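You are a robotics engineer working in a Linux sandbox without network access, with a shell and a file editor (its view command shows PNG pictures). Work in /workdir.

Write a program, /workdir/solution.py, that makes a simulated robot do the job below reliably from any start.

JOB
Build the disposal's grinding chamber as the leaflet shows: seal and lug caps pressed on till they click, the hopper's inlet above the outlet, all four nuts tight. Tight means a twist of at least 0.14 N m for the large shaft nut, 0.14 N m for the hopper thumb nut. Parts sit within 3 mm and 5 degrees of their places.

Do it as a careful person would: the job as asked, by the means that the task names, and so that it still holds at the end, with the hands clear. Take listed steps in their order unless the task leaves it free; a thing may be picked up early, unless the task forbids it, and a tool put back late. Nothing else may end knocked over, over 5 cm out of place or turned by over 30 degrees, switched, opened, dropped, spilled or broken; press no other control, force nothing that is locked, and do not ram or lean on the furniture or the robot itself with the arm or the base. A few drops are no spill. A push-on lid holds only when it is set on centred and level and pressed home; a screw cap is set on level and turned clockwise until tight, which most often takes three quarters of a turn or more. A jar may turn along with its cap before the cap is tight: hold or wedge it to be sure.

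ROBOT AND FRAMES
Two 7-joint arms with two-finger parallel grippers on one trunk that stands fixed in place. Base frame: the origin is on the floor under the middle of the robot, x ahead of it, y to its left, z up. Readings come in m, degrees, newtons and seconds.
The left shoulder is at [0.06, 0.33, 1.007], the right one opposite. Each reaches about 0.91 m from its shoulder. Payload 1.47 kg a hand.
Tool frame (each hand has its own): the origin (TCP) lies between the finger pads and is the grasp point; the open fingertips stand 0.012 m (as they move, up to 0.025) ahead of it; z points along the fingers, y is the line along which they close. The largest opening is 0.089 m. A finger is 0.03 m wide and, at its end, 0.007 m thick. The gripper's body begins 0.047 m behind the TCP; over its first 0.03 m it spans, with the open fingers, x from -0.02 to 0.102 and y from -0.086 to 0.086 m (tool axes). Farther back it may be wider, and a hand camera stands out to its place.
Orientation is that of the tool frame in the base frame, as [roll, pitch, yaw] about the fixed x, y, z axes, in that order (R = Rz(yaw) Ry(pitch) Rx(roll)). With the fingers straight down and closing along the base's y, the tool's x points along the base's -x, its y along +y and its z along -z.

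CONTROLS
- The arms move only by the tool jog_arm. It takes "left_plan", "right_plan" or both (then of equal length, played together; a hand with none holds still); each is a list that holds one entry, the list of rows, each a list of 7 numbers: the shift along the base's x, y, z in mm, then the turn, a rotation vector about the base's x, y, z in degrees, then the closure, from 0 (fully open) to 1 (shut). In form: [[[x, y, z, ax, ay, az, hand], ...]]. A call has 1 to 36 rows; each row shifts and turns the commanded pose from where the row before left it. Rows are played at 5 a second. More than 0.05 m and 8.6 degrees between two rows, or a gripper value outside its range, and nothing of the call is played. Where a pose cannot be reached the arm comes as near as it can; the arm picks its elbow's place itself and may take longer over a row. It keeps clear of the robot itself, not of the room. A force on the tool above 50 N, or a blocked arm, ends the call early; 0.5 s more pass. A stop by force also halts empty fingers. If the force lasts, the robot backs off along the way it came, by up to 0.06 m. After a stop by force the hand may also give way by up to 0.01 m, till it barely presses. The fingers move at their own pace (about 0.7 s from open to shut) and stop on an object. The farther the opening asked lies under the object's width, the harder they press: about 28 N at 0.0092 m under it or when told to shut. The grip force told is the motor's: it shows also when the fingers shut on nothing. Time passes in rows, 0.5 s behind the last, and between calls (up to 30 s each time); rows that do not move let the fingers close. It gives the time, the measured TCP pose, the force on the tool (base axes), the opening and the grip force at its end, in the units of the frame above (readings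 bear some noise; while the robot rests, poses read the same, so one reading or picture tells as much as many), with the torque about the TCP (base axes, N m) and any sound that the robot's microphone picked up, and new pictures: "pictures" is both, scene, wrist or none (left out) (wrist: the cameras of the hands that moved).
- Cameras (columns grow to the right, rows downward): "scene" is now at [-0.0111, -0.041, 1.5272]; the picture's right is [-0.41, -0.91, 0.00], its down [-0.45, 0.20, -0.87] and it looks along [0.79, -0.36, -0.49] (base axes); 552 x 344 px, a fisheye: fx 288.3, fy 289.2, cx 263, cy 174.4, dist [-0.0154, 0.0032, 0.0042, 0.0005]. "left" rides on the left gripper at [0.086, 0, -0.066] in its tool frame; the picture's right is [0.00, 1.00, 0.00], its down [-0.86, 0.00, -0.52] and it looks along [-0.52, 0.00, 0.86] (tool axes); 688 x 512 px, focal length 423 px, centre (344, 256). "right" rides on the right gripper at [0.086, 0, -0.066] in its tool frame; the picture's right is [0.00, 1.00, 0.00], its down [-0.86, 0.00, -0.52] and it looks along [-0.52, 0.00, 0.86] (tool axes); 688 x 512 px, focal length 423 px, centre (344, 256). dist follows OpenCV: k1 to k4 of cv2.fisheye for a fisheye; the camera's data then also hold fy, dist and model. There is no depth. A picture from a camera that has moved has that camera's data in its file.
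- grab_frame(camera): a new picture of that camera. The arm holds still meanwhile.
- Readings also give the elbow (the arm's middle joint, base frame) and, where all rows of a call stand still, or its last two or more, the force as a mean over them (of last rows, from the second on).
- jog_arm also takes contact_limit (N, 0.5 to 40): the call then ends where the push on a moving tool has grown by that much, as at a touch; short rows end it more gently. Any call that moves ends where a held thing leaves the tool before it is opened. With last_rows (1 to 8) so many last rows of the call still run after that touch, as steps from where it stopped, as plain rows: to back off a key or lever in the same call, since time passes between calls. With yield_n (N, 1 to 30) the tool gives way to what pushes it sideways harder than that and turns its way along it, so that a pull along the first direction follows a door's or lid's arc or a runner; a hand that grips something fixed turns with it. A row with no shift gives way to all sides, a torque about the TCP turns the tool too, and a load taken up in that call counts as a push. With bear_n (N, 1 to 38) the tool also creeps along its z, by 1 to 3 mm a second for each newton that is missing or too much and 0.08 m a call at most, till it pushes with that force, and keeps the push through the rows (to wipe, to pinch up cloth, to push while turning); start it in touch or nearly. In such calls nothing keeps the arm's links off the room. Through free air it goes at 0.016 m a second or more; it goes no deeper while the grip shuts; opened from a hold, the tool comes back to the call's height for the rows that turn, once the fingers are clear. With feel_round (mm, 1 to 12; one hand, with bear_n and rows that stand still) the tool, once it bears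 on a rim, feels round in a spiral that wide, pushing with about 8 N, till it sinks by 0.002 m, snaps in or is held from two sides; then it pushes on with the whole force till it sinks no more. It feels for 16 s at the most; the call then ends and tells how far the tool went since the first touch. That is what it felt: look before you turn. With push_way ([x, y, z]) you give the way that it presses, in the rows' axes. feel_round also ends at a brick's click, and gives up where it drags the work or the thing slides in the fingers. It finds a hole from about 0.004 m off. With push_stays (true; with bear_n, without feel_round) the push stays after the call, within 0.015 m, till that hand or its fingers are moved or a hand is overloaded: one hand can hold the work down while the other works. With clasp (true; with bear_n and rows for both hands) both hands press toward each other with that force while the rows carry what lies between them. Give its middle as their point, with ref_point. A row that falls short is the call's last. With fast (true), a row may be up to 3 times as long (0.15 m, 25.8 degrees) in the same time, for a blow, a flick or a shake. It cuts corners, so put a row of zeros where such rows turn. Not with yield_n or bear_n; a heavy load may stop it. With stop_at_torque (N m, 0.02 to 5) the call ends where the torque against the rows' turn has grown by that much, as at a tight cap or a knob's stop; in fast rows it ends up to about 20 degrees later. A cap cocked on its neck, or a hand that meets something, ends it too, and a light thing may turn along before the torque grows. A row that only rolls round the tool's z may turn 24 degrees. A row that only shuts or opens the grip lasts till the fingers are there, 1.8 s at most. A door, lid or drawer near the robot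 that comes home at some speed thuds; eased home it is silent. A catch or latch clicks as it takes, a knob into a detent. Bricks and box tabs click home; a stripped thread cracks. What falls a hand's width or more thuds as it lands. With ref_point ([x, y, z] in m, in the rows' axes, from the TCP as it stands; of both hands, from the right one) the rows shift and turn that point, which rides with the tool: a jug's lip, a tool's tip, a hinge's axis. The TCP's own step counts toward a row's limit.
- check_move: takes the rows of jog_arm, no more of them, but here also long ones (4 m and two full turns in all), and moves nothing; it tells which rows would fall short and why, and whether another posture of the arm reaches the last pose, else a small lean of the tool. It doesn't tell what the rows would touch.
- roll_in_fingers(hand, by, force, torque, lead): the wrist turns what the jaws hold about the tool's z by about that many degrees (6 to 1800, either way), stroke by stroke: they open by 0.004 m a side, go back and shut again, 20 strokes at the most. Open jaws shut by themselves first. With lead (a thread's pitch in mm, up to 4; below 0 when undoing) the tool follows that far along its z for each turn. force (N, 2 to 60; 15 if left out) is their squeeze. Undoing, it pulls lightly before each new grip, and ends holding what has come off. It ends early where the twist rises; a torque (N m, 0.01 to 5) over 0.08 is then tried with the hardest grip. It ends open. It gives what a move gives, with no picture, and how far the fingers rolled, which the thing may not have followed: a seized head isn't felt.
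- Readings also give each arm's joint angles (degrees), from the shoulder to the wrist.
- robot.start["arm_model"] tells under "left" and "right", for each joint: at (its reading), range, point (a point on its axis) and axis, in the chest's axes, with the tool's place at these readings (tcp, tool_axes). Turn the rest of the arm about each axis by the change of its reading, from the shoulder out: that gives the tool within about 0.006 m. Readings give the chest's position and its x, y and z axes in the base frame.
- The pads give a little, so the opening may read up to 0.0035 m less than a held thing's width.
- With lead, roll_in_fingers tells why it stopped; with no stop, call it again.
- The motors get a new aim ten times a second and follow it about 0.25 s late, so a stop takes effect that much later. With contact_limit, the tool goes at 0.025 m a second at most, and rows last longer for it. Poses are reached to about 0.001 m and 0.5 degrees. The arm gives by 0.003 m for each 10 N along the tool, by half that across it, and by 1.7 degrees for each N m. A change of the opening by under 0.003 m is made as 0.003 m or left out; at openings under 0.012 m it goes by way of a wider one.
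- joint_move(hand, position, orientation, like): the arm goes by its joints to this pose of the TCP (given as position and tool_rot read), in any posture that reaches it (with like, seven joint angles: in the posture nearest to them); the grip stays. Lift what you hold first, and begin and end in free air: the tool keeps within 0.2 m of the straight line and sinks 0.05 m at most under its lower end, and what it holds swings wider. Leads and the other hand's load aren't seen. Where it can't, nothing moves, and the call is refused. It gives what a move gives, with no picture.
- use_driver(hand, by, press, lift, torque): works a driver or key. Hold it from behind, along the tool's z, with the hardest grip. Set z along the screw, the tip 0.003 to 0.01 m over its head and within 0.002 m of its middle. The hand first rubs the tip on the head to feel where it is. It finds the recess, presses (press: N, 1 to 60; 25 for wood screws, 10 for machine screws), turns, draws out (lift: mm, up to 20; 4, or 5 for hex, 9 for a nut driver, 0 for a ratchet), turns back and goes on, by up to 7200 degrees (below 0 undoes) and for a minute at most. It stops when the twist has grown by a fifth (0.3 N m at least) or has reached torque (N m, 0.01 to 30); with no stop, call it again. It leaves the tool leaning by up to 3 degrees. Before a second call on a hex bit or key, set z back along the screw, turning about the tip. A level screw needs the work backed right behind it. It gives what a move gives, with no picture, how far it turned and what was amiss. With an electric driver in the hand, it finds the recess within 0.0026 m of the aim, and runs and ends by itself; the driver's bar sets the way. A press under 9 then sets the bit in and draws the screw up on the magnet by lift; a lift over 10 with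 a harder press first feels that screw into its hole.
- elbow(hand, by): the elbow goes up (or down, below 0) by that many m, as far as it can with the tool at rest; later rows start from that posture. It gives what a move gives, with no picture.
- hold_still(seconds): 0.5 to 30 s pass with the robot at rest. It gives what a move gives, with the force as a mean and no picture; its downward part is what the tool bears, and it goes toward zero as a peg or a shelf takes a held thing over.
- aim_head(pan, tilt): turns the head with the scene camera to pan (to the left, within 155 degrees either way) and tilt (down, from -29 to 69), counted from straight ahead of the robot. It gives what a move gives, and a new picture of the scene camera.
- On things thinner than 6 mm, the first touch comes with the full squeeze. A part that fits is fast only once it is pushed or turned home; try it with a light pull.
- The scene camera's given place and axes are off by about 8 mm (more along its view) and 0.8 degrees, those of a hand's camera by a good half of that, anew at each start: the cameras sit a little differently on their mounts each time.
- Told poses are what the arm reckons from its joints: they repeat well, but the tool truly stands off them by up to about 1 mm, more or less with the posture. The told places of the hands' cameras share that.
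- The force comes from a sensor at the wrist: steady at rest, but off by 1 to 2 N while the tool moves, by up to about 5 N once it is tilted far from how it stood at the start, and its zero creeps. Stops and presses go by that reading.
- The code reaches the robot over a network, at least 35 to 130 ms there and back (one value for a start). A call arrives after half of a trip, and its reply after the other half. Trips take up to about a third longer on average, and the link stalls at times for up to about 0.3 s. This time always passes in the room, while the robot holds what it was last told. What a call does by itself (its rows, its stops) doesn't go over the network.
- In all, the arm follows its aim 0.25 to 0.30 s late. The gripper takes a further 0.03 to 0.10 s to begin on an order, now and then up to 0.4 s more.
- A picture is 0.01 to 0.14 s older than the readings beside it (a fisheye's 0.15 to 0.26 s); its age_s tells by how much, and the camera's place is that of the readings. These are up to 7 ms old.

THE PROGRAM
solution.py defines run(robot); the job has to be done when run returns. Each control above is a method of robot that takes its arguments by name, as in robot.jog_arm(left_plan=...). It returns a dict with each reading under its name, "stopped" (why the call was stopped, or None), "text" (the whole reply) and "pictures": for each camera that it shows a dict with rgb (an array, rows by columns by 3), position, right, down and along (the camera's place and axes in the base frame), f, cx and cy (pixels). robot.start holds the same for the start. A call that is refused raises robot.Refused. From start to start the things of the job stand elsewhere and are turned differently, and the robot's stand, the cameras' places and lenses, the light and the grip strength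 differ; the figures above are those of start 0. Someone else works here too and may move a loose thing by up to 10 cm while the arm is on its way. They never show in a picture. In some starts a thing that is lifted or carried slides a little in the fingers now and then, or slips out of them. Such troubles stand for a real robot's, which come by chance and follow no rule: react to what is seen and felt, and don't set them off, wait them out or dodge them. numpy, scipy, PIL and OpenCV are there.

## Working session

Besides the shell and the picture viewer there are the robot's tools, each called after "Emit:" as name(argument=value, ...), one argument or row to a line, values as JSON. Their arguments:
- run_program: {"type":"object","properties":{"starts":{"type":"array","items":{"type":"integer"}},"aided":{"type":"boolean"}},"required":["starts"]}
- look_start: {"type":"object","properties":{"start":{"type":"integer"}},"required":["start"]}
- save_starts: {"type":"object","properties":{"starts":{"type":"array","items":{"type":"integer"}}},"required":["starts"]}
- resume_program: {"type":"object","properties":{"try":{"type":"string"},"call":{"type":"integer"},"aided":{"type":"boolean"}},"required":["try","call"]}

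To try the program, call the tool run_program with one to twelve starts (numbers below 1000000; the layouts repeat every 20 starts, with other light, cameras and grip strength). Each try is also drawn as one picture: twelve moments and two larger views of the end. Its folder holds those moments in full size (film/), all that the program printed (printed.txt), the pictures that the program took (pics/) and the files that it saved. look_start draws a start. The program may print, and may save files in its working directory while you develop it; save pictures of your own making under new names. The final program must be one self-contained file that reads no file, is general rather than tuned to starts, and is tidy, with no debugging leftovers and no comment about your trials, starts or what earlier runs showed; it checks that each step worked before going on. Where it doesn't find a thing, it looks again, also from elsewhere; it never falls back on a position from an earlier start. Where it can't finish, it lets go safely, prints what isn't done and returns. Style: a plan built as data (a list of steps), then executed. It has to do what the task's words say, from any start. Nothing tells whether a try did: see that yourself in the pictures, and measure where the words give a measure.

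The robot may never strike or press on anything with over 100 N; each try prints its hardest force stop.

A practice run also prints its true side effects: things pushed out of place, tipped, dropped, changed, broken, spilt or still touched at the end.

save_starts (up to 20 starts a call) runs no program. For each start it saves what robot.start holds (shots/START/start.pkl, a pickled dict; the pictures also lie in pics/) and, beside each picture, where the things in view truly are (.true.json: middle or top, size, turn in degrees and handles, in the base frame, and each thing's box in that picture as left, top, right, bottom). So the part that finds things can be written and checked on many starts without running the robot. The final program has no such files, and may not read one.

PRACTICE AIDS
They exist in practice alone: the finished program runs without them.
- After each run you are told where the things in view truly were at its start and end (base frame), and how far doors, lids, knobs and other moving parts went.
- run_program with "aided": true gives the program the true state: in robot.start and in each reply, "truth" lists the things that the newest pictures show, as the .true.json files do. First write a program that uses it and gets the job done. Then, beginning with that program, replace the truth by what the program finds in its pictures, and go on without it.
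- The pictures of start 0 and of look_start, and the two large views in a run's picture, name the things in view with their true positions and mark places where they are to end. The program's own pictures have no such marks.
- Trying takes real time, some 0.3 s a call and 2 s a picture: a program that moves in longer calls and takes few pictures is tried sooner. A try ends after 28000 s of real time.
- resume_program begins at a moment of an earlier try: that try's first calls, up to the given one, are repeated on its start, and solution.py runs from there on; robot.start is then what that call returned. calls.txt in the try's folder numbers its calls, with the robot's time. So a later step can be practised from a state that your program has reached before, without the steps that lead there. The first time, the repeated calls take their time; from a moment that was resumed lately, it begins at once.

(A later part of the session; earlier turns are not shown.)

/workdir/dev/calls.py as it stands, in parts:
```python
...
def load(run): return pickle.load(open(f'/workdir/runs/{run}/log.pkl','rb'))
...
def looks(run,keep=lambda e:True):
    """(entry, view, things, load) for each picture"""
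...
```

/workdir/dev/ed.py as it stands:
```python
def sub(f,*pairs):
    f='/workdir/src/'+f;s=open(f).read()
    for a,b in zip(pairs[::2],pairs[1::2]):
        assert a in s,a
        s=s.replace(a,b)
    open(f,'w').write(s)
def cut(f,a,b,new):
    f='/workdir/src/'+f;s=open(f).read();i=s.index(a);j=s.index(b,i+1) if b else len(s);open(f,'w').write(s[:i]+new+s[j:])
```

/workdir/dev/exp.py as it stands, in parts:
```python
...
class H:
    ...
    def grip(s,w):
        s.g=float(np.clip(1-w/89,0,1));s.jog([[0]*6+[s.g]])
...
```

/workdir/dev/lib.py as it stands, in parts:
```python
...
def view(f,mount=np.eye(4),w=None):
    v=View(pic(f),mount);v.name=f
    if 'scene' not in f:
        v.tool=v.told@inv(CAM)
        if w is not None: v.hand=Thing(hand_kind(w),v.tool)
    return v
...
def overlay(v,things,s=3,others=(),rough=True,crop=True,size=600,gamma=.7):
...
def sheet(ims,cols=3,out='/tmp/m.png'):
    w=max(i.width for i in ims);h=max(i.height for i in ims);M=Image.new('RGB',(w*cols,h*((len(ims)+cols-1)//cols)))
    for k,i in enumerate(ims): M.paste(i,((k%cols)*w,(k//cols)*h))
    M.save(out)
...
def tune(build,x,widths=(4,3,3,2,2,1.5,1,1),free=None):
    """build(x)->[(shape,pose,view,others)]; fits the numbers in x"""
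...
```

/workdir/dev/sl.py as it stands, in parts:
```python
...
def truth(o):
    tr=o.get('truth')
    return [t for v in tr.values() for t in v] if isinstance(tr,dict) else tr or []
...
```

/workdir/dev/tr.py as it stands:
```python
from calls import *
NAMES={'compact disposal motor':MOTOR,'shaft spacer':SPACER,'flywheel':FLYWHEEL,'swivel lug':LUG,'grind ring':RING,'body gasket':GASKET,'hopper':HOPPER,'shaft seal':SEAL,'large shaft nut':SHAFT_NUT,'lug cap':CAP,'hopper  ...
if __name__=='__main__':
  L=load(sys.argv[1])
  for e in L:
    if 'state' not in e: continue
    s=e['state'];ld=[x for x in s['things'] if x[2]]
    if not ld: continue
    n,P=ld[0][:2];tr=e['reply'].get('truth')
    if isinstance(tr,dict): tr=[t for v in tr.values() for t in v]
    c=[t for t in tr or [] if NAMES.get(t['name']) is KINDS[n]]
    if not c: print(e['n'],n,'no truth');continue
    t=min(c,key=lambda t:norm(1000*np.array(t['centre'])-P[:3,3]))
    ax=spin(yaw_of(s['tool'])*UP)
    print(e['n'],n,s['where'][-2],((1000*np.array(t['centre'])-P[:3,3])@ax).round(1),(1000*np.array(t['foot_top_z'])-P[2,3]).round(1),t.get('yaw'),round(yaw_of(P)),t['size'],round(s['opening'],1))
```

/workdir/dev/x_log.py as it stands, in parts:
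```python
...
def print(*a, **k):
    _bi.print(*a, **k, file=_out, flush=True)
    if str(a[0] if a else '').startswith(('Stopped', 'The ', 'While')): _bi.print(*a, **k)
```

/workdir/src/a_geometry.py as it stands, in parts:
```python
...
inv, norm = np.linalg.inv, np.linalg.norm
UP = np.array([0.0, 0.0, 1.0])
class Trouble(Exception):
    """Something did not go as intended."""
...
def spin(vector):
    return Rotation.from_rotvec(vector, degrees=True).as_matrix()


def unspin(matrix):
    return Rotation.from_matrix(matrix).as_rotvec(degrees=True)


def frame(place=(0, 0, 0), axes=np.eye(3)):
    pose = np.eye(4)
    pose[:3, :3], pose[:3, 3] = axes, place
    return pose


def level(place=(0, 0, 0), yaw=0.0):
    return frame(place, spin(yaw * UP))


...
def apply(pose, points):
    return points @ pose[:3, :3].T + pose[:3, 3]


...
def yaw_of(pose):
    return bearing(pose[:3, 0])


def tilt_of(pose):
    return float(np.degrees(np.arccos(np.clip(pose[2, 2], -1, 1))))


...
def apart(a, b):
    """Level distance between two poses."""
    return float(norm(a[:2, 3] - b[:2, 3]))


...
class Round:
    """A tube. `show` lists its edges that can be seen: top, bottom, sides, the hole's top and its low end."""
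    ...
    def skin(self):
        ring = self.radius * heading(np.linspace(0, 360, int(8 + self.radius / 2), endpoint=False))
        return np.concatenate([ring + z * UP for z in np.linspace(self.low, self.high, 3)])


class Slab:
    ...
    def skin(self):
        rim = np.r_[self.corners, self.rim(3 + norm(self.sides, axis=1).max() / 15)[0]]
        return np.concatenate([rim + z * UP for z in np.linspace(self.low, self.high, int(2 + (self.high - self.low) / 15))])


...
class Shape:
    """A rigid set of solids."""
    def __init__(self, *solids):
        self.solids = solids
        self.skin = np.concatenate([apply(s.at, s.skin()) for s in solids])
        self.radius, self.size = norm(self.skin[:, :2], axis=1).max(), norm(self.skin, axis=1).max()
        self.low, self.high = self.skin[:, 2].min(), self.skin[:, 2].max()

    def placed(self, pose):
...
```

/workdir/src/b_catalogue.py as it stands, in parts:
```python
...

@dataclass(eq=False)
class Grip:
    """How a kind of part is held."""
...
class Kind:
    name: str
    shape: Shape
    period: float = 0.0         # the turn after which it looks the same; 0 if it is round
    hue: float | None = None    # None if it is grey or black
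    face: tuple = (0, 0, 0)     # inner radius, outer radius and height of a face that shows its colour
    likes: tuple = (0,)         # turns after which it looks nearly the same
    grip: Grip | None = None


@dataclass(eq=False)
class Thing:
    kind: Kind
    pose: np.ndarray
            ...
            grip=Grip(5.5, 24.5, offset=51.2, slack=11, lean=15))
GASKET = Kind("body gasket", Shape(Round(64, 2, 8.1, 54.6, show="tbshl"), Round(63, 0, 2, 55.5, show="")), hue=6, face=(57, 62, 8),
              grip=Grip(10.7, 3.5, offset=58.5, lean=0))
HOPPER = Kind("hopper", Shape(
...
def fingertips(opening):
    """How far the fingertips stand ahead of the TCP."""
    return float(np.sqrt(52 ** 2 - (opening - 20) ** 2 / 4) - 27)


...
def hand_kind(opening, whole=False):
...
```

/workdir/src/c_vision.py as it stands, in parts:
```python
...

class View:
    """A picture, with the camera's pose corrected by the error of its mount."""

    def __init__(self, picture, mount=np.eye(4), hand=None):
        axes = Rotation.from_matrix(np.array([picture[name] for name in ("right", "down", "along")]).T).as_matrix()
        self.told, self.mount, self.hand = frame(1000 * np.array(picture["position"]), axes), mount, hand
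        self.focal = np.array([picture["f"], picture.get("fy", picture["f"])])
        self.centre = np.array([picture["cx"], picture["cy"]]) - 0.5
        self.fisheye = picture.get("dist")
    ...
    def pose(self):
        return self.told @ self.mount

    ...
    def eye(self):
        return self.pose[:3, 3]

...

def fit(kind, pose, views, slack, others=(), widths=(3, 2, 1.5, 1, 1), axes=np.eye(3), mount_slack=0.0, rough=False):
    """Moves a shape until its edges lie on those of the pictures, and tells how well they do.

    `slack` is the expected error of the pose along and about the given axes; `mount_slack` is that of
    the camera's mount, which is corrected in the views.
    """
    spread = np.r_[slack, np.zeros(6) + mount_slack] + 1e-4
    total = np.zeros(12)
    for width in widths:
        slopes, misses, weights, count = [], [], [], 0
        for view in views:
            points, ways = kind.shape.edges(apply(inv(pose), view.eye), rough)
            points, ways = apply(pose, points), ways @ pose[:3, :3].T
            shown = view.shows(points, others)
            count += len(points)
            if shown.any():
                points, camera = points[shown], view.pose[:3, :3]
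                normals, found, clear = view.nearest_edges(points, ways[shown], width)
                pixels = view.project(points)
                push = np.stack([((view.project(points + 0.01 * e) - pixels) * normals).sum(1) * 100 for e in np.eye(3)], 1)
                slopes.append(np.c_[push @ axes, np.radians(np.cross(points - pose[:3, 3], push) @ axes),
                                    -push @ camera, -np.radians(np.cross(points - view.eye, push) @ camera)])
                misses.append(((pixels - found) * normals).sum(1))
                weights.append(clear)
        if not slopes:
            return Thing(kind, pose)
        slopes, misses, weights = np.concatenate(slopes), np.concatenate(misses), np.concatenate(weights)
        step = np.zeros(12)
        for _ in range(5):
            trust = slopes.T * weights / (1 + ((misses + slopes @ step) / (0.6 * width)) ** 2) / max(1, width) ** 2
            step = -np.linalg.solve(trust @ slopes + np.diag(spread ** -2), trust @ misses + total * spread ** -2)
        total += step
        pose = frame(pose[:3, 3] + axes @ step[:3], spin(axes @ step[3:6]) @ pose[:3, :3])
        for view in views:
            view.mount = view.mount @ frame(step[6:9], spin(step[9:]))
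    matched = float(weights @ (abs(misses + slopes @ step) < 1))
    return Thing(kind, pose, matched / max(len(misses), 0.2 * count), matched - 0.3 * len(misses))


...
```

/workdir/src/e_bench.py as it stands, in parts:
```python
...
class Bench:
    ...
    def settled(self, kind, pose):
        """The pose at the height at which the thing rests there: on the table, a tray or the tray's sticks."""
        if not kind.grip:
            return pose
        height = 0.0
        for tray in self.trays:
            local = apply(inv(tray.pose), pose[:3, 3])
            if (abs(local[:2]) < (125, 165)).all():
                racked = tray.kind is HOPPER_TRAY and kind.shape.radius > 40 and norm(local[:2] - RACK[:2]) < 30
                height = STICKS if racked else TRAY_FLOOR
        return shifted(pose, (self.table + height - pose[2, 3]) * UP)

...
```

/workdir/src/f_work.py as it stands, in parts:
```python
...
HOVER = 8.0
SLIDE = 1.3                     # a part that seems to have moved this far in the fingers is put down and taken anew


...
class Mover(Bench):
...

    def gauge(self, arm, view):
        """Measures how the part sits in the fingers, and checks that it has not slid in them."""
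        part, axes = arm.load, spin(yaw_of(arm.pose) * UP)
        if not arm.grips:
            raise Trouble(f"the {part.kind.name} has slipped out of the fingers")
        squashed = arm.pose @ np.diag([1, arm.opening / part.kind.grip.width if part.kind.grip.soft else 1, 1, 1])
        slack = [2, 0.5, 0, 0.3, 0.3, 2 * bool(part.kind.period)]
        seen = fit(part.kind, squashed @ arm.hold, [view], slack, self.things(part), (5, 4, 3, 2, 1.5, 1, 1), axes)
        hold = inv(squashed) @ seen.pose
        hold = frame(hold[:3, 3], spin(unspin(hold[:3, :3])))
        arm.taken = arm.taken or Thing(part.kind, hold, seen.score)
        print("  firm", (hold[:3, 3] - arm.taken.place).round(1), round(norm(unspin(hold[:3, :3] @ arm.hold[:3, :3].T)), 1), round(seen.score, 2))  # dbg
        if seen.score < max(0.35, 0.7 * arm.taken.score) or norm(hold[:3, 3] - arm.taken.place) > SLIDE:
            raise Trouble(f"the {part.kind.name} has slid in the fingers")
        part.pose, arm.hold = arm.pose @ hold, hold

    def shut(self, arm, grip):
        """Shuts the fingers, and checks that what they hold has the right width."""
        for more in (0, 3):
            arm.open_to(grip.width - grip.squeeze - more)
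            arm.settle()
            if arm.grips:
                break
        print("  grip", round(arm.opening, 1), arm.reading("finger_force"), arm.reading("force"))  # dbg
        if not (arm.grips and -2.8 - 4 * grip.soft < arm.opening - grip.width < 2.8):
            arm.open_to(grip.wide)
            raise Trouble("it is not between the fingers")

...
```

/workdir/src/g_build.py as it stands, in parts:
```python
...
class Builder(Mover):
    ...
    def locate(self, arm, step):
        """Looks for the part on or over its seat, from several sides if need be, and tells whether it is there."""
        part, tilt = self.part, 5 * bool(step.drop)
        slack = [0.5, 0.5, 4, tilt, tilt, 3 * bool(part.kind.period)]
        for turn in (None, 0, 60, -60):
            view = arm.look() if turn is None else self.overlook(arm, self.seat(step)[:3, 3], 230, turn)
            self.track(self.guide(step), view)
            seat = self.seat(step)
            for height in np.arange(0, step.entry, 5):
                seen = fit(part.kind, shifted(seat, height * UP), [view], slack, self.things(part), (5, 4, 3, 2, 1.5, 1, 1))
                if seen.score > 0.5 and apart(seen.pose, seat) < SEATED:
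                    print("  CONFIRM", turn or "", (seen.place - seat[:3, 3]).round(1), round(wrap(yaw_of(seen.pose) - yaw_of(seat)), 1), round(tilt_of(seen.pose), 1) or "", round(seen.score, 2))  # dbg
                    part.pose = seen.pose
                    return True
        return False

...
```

```bash
cd /workdir/dev && cat > gdata.py <<'E'
from sl import *
D=[]
for r in sorted(glob.glob('/workdir/runs/02[358]_*/log.pkl')):
    run=r.split('/')[-2];L=load(run);files=sorted(glob.glob(f'/workdir/runs/{run}/pics/*_[lr]*.png'))[2:];seq=None
    for e,f in zip([e for e in L if 'state' in e],files):
        s=e['state'];ld=[x for x in s['things'] if x[2]]
        if not ld or s['where'][-1] not in('pick','insert'): seq=None;continue
        n,P=ld[0][:2];c=[t for t in truth(e['reply']) if NAMES.get(t['name']) is KINDS[n]]
        if not c or s['opening']<2: continue
        t=min(c,key=lambda t:norm(1000*np.array(t['centre'])-P[:3,3]));p=apply(inv(s['tool']),1000*np.array(t['centre']))
        if seq is None: seq=[];D.append((run,n,seq))
        seq.append(dict(n=e['n'],f=f,s=s,p=p,tilt=t.get('tilt',0)))
pickle.dump(D,open('/tmp/gdata.pkl','wb'));print(len(D))
E
python3 gdata.py; python3 - <<'E'
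from ed import *
sub('c_vision.py','axes=np.eye(3), mount_slack=0.0, rough=False):','joint=None, mount_slack=0.0, rough=False):',
'''    `slack` is the expected error of the pose along and about the given axes; `mount_slack` is that of
    the camera's mount, which is corrected in the views.
''','''    `slack` is the expected error of the pose along and about the axes of the frame `joint`, or else the base's;
    `mount_slack` is that of the camera's mount, which is corrected in the views.
''',
'''    total = np.zeros(12)
''','''    joint, total = frame(pose[:3, 3]) if joint is None else joint, np.zeros(12)
    axes, pivot = joint[:3, :3], joint[:3, 3]
''','np.cross(points - pose[:3, 3], push)','np.cross(points - pivot, push)',
'''        pose = frame(pose[:3, 3] + axes @ step[:3], spin(axes @ step[3:6]) @ pose[:3, :3])
''','''        pose = frame(pivot + axes @ step[:3], spin(axes @ step[3:6])) @ frame(-pivot) @ pose
        pivot = pivot + axes @ step[:3]
''')
sub('f_work.py','axes = arm.load, spin(yaw_of(arm.pose) * UP)','axes = arm.load, level(arm.load.place, yaw_of(arm.pose))')
E
cat > g2.py <<'E'
from sl import *
import collections
D=pickle.load(open('/tmp/gdata.pkl','rb'));R=collections.defaultdict(list)
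def mk(x):
    s=x['s'];v=view(x['f'],s['mount']);v.hand=Thing(hand_kind(round(s['opening'])),s['tool']);return v,s
def free(kind,hold,v,s,turns,slack):
    g=kind.grip;T=s['tool'];sq=T@np.diag([1,s['opening']/g.width if g.soft else 1,1,1]);pose=sq@hold
    tip=apply(T,np.array([0,0,fingertips(g.width)-4.]));J=level(tip,yaw_of(T))
    oth=[Thing(KINDS[n],p) for n,p,l,_ in s['things'] if not l]
    fs=[fit(kind,J@frame(axes=spin([0,t,0]))@inv(J)@pose,[v],slack,oth,(5,4,3,2,1.5,1,1),J) for t in turns]
    f=max(fs,key=lambda f:f.support);h=inv(sq)@f.pose
    return frame(h[:3,3],spin(unspin(h[:3,:3]))),f.score
only=sys.argv[1:]
for run,n,seq in D:
    k=KINDS[n]
    if n.split()[-1] not in only or len(seq)<2: continue
    big=k.shape.radius>40
    v,s=mk(seq[0]);h0,s0=free(k,s['hold'],v,s,[0],[2,.5,0,.3,.3,2*bool(k.period)])
    for x in seq[1:3]:
        v,s=mk(x);h,sc=free(k,h0,v,s,[0] if big else [-15,0,15],[2,.5,2*big,1.5 if big else .3,2 if big else 8,2*bool(k.period)])
        c=np.array([0,0,k.shape.high/2]);d=apply(h,c)-apply(h0,c);r=unspin(h[:3,:3]@h0[:3,:3].T)
        R[n].append((run,x['n'],x['p']-seq[0]['p'],x['tilt'],d,r,sc,s0))
for n,L in R.items():
    ok=[x for x in L if norm(x[2])<1.9 and x[3]<3];A=np.array([[*x[4],*x[5],x[6]] for x in ok])
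    print(n,len(L),'mean',A.mean(0).round(1),'sd',A.std(0).round(1),'max',abs(A[:,:6]).max(0).round(1),'minscore',np.sort(A[:,6])[:4].round(2))
    for x in L:
        if not(norm(x[2])<1.9 and x[3]<3) or norm(x[4])>1.6 or norm(x[5])>5: print('   ',x[0],x[1],x[2].round(),x[3],'|',x[4].round(1),x[5].round(1),round(x[6],2),round(x[7],2))
E
timeout 560 python3 g2.py cap ring gasket hopper flywheel | sed 's/  */ /g'
```

```text
417
flywheel 60 mean [-0. -0.1 -0.1 -0. 0. 0.1 0.9] sd [0.3 0.3 0.3 0.2 0.1 0.6 0. ] max [0.7 0.8 1.4 0.7 0.4 4.4] minscore [0.73 0.8 0.83 0.84]
 025_start53 213 [-2. -0. 5.] 0 | [-0.5 0.2 2.6] [ 0.9 -4.3 0.7] 0.58 0.91
lug cap 120 mean [-0.1 -0.1 -0. -0. -0.3 -0. 0.9] sd [0.4 0.3 0. 0. 1.2 0. 0.1] max [ 1.4 0.9 0. 0.1 11.2 0. ] minscore [0.61 0.71 0.73 0.74]
 025_start55 344 [-2. 0. -3.] 15 | [-0.3 0.1 0.3] [-0. 22.7 -0.2] 0.59 0.87
 025_start56 332 [-1. 0. -0.] 0 | [-0.3 0.1 -0. ] [ -0. -11.2 -0. ] 0.77 0.79
 028_start57 378 [-0. -0. -2.] 0 | [-2.7 -0.7 -0. ] [ 0. -2.2 0. ] 0.82 0.88
 028_start57 444 [ 2. 1. -3.] 19 | [ 0.1 -0.5 -0.1] [-0. -8.5 -0. ] 0.8 0.83
grind ring 76 mean [-0.1 0. 0.6 -0.3 -0.1 -0. 0.9] sd [0.3 0.3 0.3 0.6 0.1 0. 0. ] max [0.7 0.7 1.4 1.2 0.4 0.2] minscore [0.81 0.81 0.81 0.81]
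 025_start57 398 [-0. 0. 3.] 1 | [-0.3 0.5 3. ] [-1.2 0.1 -0.1] 0.93 0.85
 028_start45 378 [0. 0. 4.] 2 | [0.2 0.2 3.9] [-2.2 0.5 -0. ] 0.95 0.95
body gasket 55 mean [-0.2 0. 0.1 -0. -0. -0. 0.7] sd [0.4 0.3 0.2 0.2 0.2 0. 0.1] max [1.1 0.9 0.6 0.6 0.4 0. ] minscore [0.58 0.6 0.6 0.61]
 023_start5 420 [1. 0. 3.] 2 | [ 0.4 -0.3 0.1] [ 0.4 -2.5 -0. ] 0.65 0.7
 028_start43 430 [-0. 0. 2.] 2 | [ 0.9 0.3 -1.1] [1.8 1.2 0. ] 0.42 0.63
hopper 70 mean [ 0.1 -0. -0. -0. 0. 0. 0.8] sd [0.3 0.4 0.2 0.1 0.1 0.1 0. ] max [1.1 1.2 0.6 0.1 0.3 0.6] minscore [0.7 0.71 0.71 0.73]
 028_start43 510 [ 2. -0. 3.] 2 | [ 1.3 -0.2 2.9] [0. 2.5 0.3] 0.73 0.75
 028_start53 444 [-2. -1. -1.] 0 | [-0.8 -0. -0.2] [ 0.1 0. -0. ] 0.76 0.8
 028_start57 650 [-1. 0. 4.] 1 | [-0.8 0.8 4.1] [-1. -0.4 0.1] 0.85 0.83
```

```bash
cd /workdir/dev && python3 - <<'E'
s=open('g2.py').read()
s=s.replace("J@frame(axes=spin([0,t,0]))@inv(J)@pose","J@frame((0,0,-t[1]),spin([0,t[0],0]))@inv(J)@pose").replace("s,[0],[2","s,[(0,0)],[2").replace("[0] if big else [-15,0,15]","[(0,-3),(0,0),(0,3),(0,6)] if big else [(-15,0),(0,0),(15,0)]")
open('g2.py','w').write(s)
E
timeout 570 python3 g2.py gasket flywheel spacer seal nut lug | sed 's/  */ /g'
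```

```text
shaft seal 66 mean [-0.1 -0. -0. 0. -0.2 0. 0.9] sd [0.4 0.2 0. 0.1 0.3 0. 0.1] max [1.2 0.7 0. 0.1 0.8 0. ] minscore [0.66 0.69 0.76 0.76]
shaft spacer 64 mean [-0.1 0. -0. 0. -0.8 -0. 0.7] sd [0.3 0.2 0. 0. 0.8 0. 0.1] max [0.6 0.6 0.1 0.1 3.2 0. ] minscore [0.59 0.61 0.63 0.63]
flywheel 60 mean [-0. -0.1 -0.1 -0. 0. 0.1 0.9] sd [0.3 0.3 0.3 0.2 0.1 0.6 0. ] max [0.7 0.8 1.4 0.7 0.4 4.4] minscore [0.74 0.81 0.83 0.84]
 025_start53 213 [-2. -0. 5.] 0 | [-1.8 0.1 5.1] [-0.2 -0. 0.2] 0.88 0.91
shaft nut 58 mean [-0.1 -0.1 -0. 0. -0. -0. 0.9] sd [0.4 0.4 0. 0. 0.4 0. 0. ] max [0.9 1. 0. 0.1 0.8 0. ] minscore [0.8 0.82 0.84 0.85]
 028_start45 200 [ 2. 1. -0.] 1 | [-0.4 -0.1 -0. ] [ 0. 0.4 -0. ] 0.92 0.89
swivel lug 120 mean [ 0. -0. -0. -0. -0.3 -0. 0.8] sd [0.5 0.3 0. 0.1 0.8 0.9 0. ] max [1.4 1. 0. 0.7 2.5 4.8] minscore [0.71 0.72 0.73 0.74]
 025_start54 257 [2. 2. 0.] 0 | [-0.4 -0.5 0. ] [0.1 1.4 0.1] 0.75 0.82
 028_start40 315 [ 0. -0. 0.] 3 | [-0.7 0.5 0. ] [ 0.1 -4.1 -1. ] 0.68 0.83
 028_start47 251 [ 1. -2. 1.] 0 | [-0.4 0.1 0. ] [-0.1 0.4 -1.1] 0.84 0.86
 028_start47 281 [ 1. -2. 1.] 0 | [-0.4 -0.1 -0. ] [-0. -1.2 -1.2] 0.82 0.89
 028_start57 308 [ 1. -0. 0.] 1 | [ 0.1 -0. -0. ] [-0.7 -1.1 4.8] 0.82 0.83
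body gasket 55 mean [-0.2 0. 0.3 -0. 0.1 -0. 0.7] sd [0.4 0.3 1.2 0.4 0.7 0. 0.1] max [1.1 0.9 4.5 1.7 3. 0. ] minscore [0.6 0.62 0.62 0.62]
 023_start4 434 [-1. 0. 0.] 0 | [-0.5 -0.1 3.9] [-1.5 2.2 -0. ] 0.68 0.72
 023_start5 420 [1. 0. 3.] 2 | [ 0.2 -0.2 3.5] [ 1.9 0.2 -0. ] 0.72 0.7
 025_start55 465 [ 0. -0. -0.] 0 | [-0.5 -0.8 4.5] [-1.2 2.1 0. ] 0.64 0.62
 028_start43 430 [-0. 0. 2.] 2 | [-0.1 0.5 2.4] [-1.8 -0.1 0. ] 0.62 0.63
 028_start43 468 [-0. -0. 0.] 0 | [ 0.1 0.3 -2.9] [ 1.7 -2.3 0. ] 0.65 0.64
 028_start55 485 [0. 0. 0.] 0 | [-0.6 0. 4.1] [1.3 2.3 0. ] 0.62 0.6
 028_start55 490 [-0. 0. 0.] 0 | [-0.4 0.2 3.9] [0.9 3. 0. ] 0.62 0.6
thumb nut 120 mean [-0. -0.1 -0. 0. -0.2 0. 0.9] sd [0.4 0.4 0. 0. 0.6 0. 0.1] max [1.1 1.1 0. 0.1 3.4 0. ] minscore [0.7 0.72 0.73 0.74]
 023_start10 620 [ 1. 2. -0.] 0 | [-0.3 -0.3 -0. ] [-0. -0.2 0. ] 0.83 0.86
 025_start54 695 [-0. 2. -1.] 1 | [-0. -0.8 0. ] [-0. -0.2 -0. ] 0.85 0.81
 028_start47 487 [ 1. 2. -0.] 0 | [ 0.1 -1.1 0. ] [-0. 0.4 -0. ] 0.84 0.83
```

```bash
cd /workdir/dev && cat > g3.py <<'E'
from sl import *
D=pickle.load(open('/tmp/gdata.pkl','rb'));ims=[]
for run,n,seq in D:
    if n!='body gasket' or run not in('025_start55','028_start43'): continue
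    for x in seq[:3]:
        s=x['s'];v=view(x['f'],s['mount']);v.hand=Thing(hand_kind(round(s['opening'])),s['tool'])
        f=fit(GASKET,s['tool']@s['hold'],[v],[2,2,0,0,0,0]);im=overlay(v,[f],crop=False,size=1376,s=2);ims.append(im.crop((0,250,800,1024)).resize((520,503)))
sheet(ims[:6],3)
E
python3 g3.py
```

```text
(no output)
```

View /tmp/m.png

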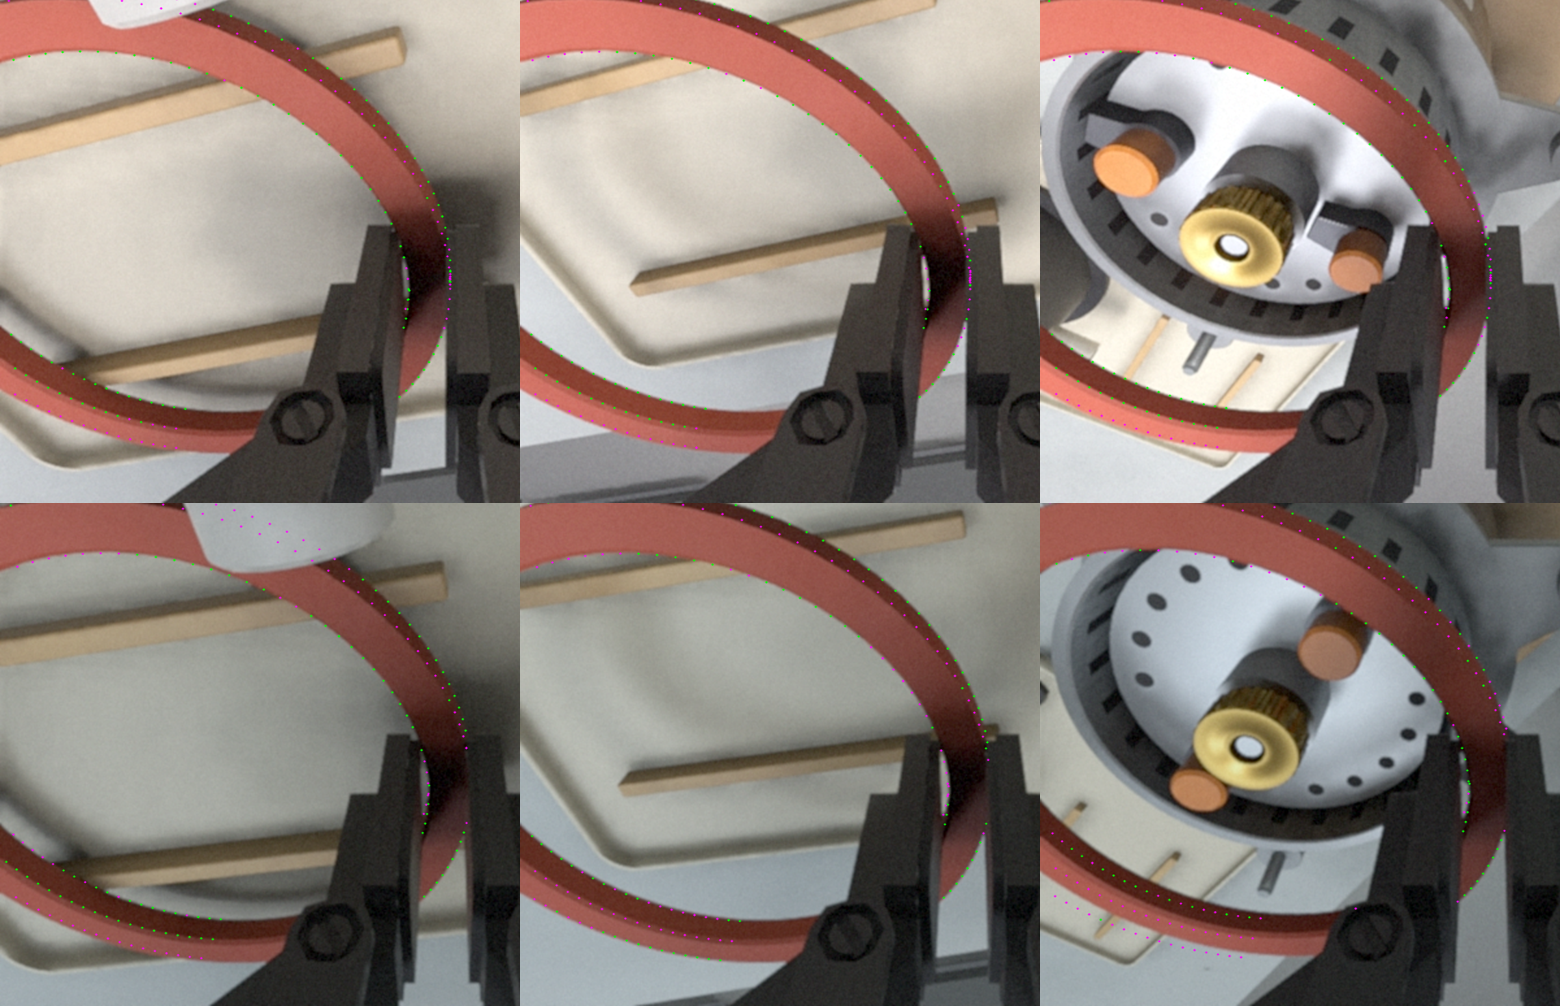

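```bash
cd /workdir/dev && cat > g4.py <<'E'
from calls import *
B=[]
for run in ('025_start55','025_start42','025_start48','025_start51','028_start40','028_start46','028_start49','028_start53','028_start50','025_start56'):
    for e,v,T,ld in looks(run,lambda e:e['state']['where'][-1]=='pick' and any(n=='body gasket' and abs(apart(p,e['state']['tool'])-58)<25 for n,p,_,f in e['state']['things'] if not f))[:4]:
        g=[t for t in T if t.kind is GASKET][0];B.append([g.pose,v,[t for t in T if t is not g]])
print(len(B))
def shape(x): return Shape(Round(x['Rt'],x['zb']+.5,x['zt'],x['rt'],show='th'),Round(x['Rb'],x['zb'],x['zb']+.6,x['rb'],show='b'),Round(x['rb']+3,x['zi'],x['zi']+.3,x['rb'],show='l'))
x=dict(Rt=64,Rb=64,zt=8.1,zb=2,rt=54.6,rb=54.6,zi=2)
for it in range(4):
    K=Kind('g',shape(x));sc=[]
    for b in B: f=fit(K,b[0],[b[1]],[1,1,1.5,.4,.4,0],b[2],(4,3,2,1.5,1,1));b[0]=f.pose;sc.append(f.score)
    print(np.mean(sc).round(2),np.min(sc).round(2),np.median([b[0][2,3] for b in B if b[0][2,3]<770]).round(1))
    x=tune(lambda x:[(shape(x),*b) for b in B],x,widths=(4,3,2,1.5,1),free=['Rt','Rb','zb','rt','rb','zi'])
K=Kind('g',shape(x));ims=[]
for b in B[2:4]+B[7:8]:
    ims.append(overlay(b[1],[Thing(K,b[0])],others=b[2],crop=False,size=1376,s=2).crop((0,250,800,1024)).resize((640,620)))
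sheet(ims,3)
E
timeout 570 python3 g4.py
```

```text
40
0.79 0.6 752.0
{'Rt': 63.73, 'Rb': 63.89, 'zt': 8.1, 'zb': 1.54, 'rt': 54.62, 'rb': 54.75, 'zi': 1.87} 0.82
0.83 0.72 752.2
{'Rt': 63.68, 'Rb': 63.83, 'zt': 8.1, 'zb': 1.26, 'rt': 54.65, 'rb': 54.69, 'zi': 1.9} 0.85
0.84 0.75 752.2
{'Rt': 63.67, 'Rb': 63.8, 'zt': 8.1, 'zb': 1.1, 'rt': 54.66, 'rb': 54.65, 'zi': 1.94} 0.86
0.85 0.73 752.2
{'Rt': 63.66, 'Rb': 63.77, 'zt': 8.1, 'zb': 1.01, 'rt': 54.67, 'rb': 54.62, 'zi': 1.96} 0.86
```

```bash
cd /workdir/dev && python3 - <<'E'
from PIL import Image
im=Image.open('/tmp/m.png');im.crop((640,0,1280,620)).resize((1100,1065),Image.LANCZOS).save('/tmp/m2.png')
E
```

```text
(no output)
```

View /tmp/m2.png

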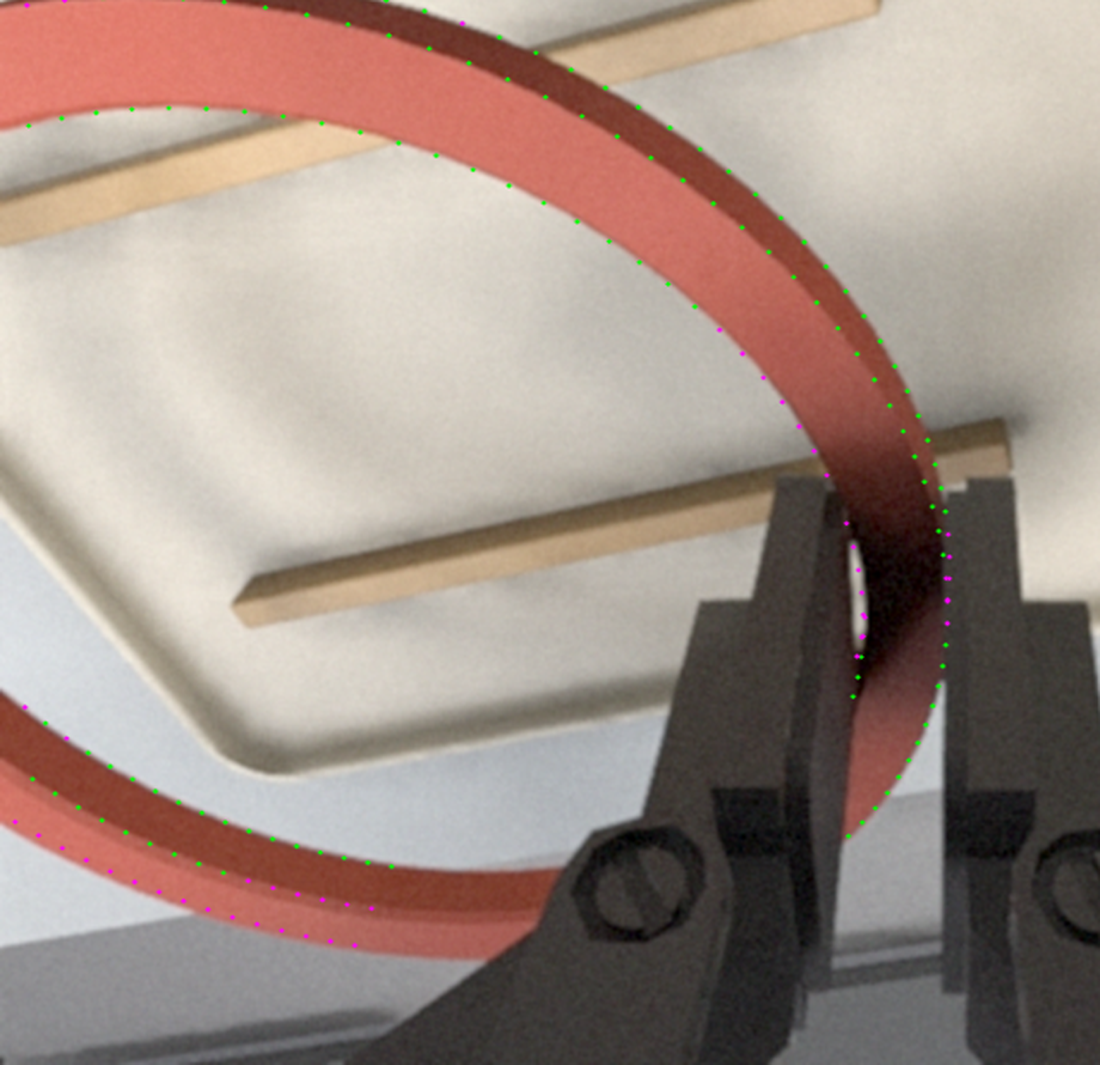

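```bash
cd /workdir/dev && python3 - <<'E'
from ed import *
sub('b_catalogue.py','Round(64, 2, 8.1, 54.6, show="tbshl"), Round(63, 0, 2, 55.5, show="")','Round(63.7, 1.4, 8.1, 54.65, show="tbshl"), Round(63, 0, 1.4, 55.5, show="")',
'Grip(10.7, 3.5, offset=58.5, lean=0)','Grip(10.7, -3, offset=58.5, lean=0)',
'''        self.low, self.high = self.skin[:, 2].min(), self.skin[:, 2].max()
'''[:0]+'''@dataclass(eq=False)
class Thing:''','''@dataclass(eq=False)
class Thing:''',
'''    grip: Grip | None = None
''','''    grip: Grip | None = None

    @property
    def big(self):
        return self.shape.radius > 40
''')
sub('e_bench.py','kind.shape.radius > 40 and norm','kind.big and norm')
cut('f_work.py','    def gauge','    def shut','''    def gauge(self, arm, view):
        """Measures how the part sits in the fingers, and checks that it has not slid far in them."""
        part, kind = arm.load, arm.load.kind
        if not arm.grips:
            raise Trouble(f"the {kind.name} has slipped out of the fingers")
        squashed = arm.pose @ np.diag([1, arm.opening / kind.grip.width if kind.grip.soft else 1, 1, 1])
        pinch = level(apply(arm.pose, (fingertips(kind.grip.width) - 4) * UP), yaw_of(arm.pose))

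        def after(slide, slack):
            pose = pinch @ slide @ inv(pinch) @ squashed @ arm.hold
            return fit(kind, pose, [view], [2, 0.5, *slack, 2 * bool(kind.period)], self.things(part), WIDE, pinch)

        seen = after(np.eye(4), (0, 0.3, 0.3))
        if arm.taken:
            slid = ([after(frame(-down * UP), (2, 1.5, 2)) for down in (-3, 0, 3, 6)] if kind.big else
                    [after(frame(axes=spin([0, tilt, 0])), (0, 0.3, 8)) for tilt in (-15, 0, 15)])
            seen = max([seen, *(t for t in slid if t.support > 1.1 * seen.support)], key=lambda t: t.support)
        hold = inv(squashed) @ seen.pose
        hold = frame(hold[:3, 3], spin(unspin(hold[:3, :3])))
        arm.taken = arm.taken or Thing(kind, hold, seen.score)
        change = inv(arm.taken.pose) @ hold
        print("  firm", (hold[:3, 3] - arm.taken.place).round(1), round(tilt_of(change), 1), round(seen.score, 2))  # dbg
        if seen.score < max(0.35, 0.7 * arm.taken.score) or norm(change[:3, 3]) > (9 if kind.big else 1.6) or tilt_of(change) > 5:
            raise Trouble(f"the {kind.name} has slid in the fingers")
        part.pose, arm.hold = arm.pose @ hold, hold

''')
sub('f_work.py','''SLIDE = 1.3                     # a part that seems to have moved this far in the fingers is put down and taken anew
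''','')
sub('c_vision.py','''class View:''','''WIDE = (5, 4, 3, 2, 1.5, 1, 1)  # pixels within which a fit looks for edges, round by round, if it starts from a poor guess


class View:''')
sub('g_build.py','(5, 4, 3, 2, 1.5, 1, 1))','WIDE)')
E
cat > g5.py <<'E'
from sl import *
import lib,collections
D=pickle.load(open('/tmp/gdata.pkl','rb'));R=collections.defaultdict(list);msg=[]
lib.print=lambda *a,**k:msg.append(a)
class A: grips=True
class M(Mover):
    def __init__(s): pass
    def things(s,*b): return s.oth
m=M()
for run,n,seq in D:
    k=KINDS[n]
    if n.split()[-1] not in sys.argv[1:]: continue
    a=A();a.taken=None;a.hold=seq[0]['s']['hold']
    for x in seq[:3]:
        s=x['s'];v=view(x['f'],s['mount']);v.hand=Thing(hand_kind(round(s['opening'])),s['tool'])
        a.pose,a.opening=s['tool'],s['opening'];a.load=Thing(k,a.pose@a.hold);m.oth=[Thing(KINDS[q],p) for q,p,l,_ in s['things'] if not l]
        try: m.gauge(a,v);al=False
        except Trouble: al=True
        d=x['p']-seq[0]['p'];f=msg[-1];R[n].append([*f[1],f[2],f[3]])
        if al or norm(d)>2.5 or x['tilt']>3 or norm(f[1])>1.8 or f[2]>2: print('   ',run,x['n'],n,d.round(),x['tilt'],'|',*f[1:],'ALARM'*al)
        if al: break
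for n,x in R.items(): x=np.array(x);print(n,len(x),x.mean(0).round(2),x.std(0).round(2),np.sort(x[:,4])[:4])
E
timeout 570 python3 g5.py cap ring gasket hopper flywheel lug| sed 's/  */ /g'
```

```text
 023_start0 408 body gasket [-1. -1. 0.] 0 | [ 0. -0.1 1.8] 1.8 0.76 
 023_start0 413 body gasket [-1. 0. 0.] 0 | [-0. 1.1 3.2] 3.2 0.76 
 023_start1 371 body gasket [-0. -1. 0.] 0 | [-0.2 0. 1.8] 1.9 0.69 
 023_start1 376 body gasket [ 1. -1. -0.] 0 | [ 0. -0.2 2.4] 2.6 0.68 
 023_start5 420 body gasket [1. 0. 3.] 2 | [ 0.5 -0.5 3. ] 2.2 0.68 
 025_start53 213 flywheel [-2. -0. 5.] 0 | [-1.8 0.2 5.1] 0.2 0.88 
 025_start55 285 swivel lug [-0. 1. 1.] 0 | [-1.3 0.1 0. ] 2.1 0.85 
 025_start55 344 lug cap [-2. 0. -3.] 15 | [-3.3 -0.5 -1.4] 32.0 0.57 ALARM
 025_start57 398 grind ring [-0. 0. 3.] 1 | [-0.2 0.9 3. ] 1.2 0.94 
 028_start40 315 swivel lug [ 0. -0. 0.] 3 | [-1. 0.6 -0. ] 4.2 0.69 
 028_start40 450 body gasket [ 1. -0. 1.] 0 | [1.1 0.3 3.6] 3.4 0.69 
 028_start43 430 body gasket [-0. 0. 2.] 2 | [0.1 0.8 1.8] 2.1 0.72 
 028_start43 510 hopper [ 2. -0. 3.] 2 | [ 3.6 -0.2 3.3] 2.5 0.73 
 028_start45 273 swivel lug [-0. -0. 0.] 1 | [-1.3 0.7 -0. ] 2.5 0.82 
 028_start45 378 grind ring [0. 0. 4.] 2 | [0.4 0.9 3.9] 2.3 0.95 
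 028_start47 413 body gasket [-0. 0. -0.] 0 | [-0.2 0.3 3.1] 3.3 0.73 
 028_start50 545 body gasket [0. 0. 0.] 0 | [0.1 0.3 3.8] 3.3 0.73 
 028_start57 378 lug cap [-0. -0. -2.] 0 | [-2.9 -0.7 -0. ] 2.3 0.82 ALARM
 028_start57 444 lug cap [ 2. 1. -3.] 19 | [-0.6 -0.5 -0.2] 8.5 0.81 ALARM
 028_start57 650 hopper [-1. 0. 4.] 1 | [-1.2 1.8 4.1] 1.1 0.85 
flywheel 93 [-0.06 -0.06 0.03 0.1 0.88] [0.29 0.22 0.56 0.13 0.04] [0.66 0.75 0.76 0.8 ]
swivel lug 182 [0.01 0. 0. 0.2 0.82] [0.39 0.22 0. 0.48 0.04] [0.69 0.7 0.72 0.72]
lug cap 181 [-0.08 -0.08 -0.01 0.29 0.84] [0.47 0.26 0.1 2.45 0.07] [0.57 0.57 0.64 0.68]
grind ring 115 [-0.04 0.1 0.41 0.4 0.89] [0.22 0.32 0.53 0.4 0.07] [0.67 0.7 0.73 0.73]
body gasket 84 [0.03 0.05 0.23 0.45 0.69] [0.29 0.26 0.93 0.83 0.06] [0.53 0.54 0.55 0.58]
hopper 108 [ 0.08 -0.01 0.04 0.09 0.82] [0.47 0.35 0.53 0.26 0.05] [0.69 0.69 0.7 0.71]
```

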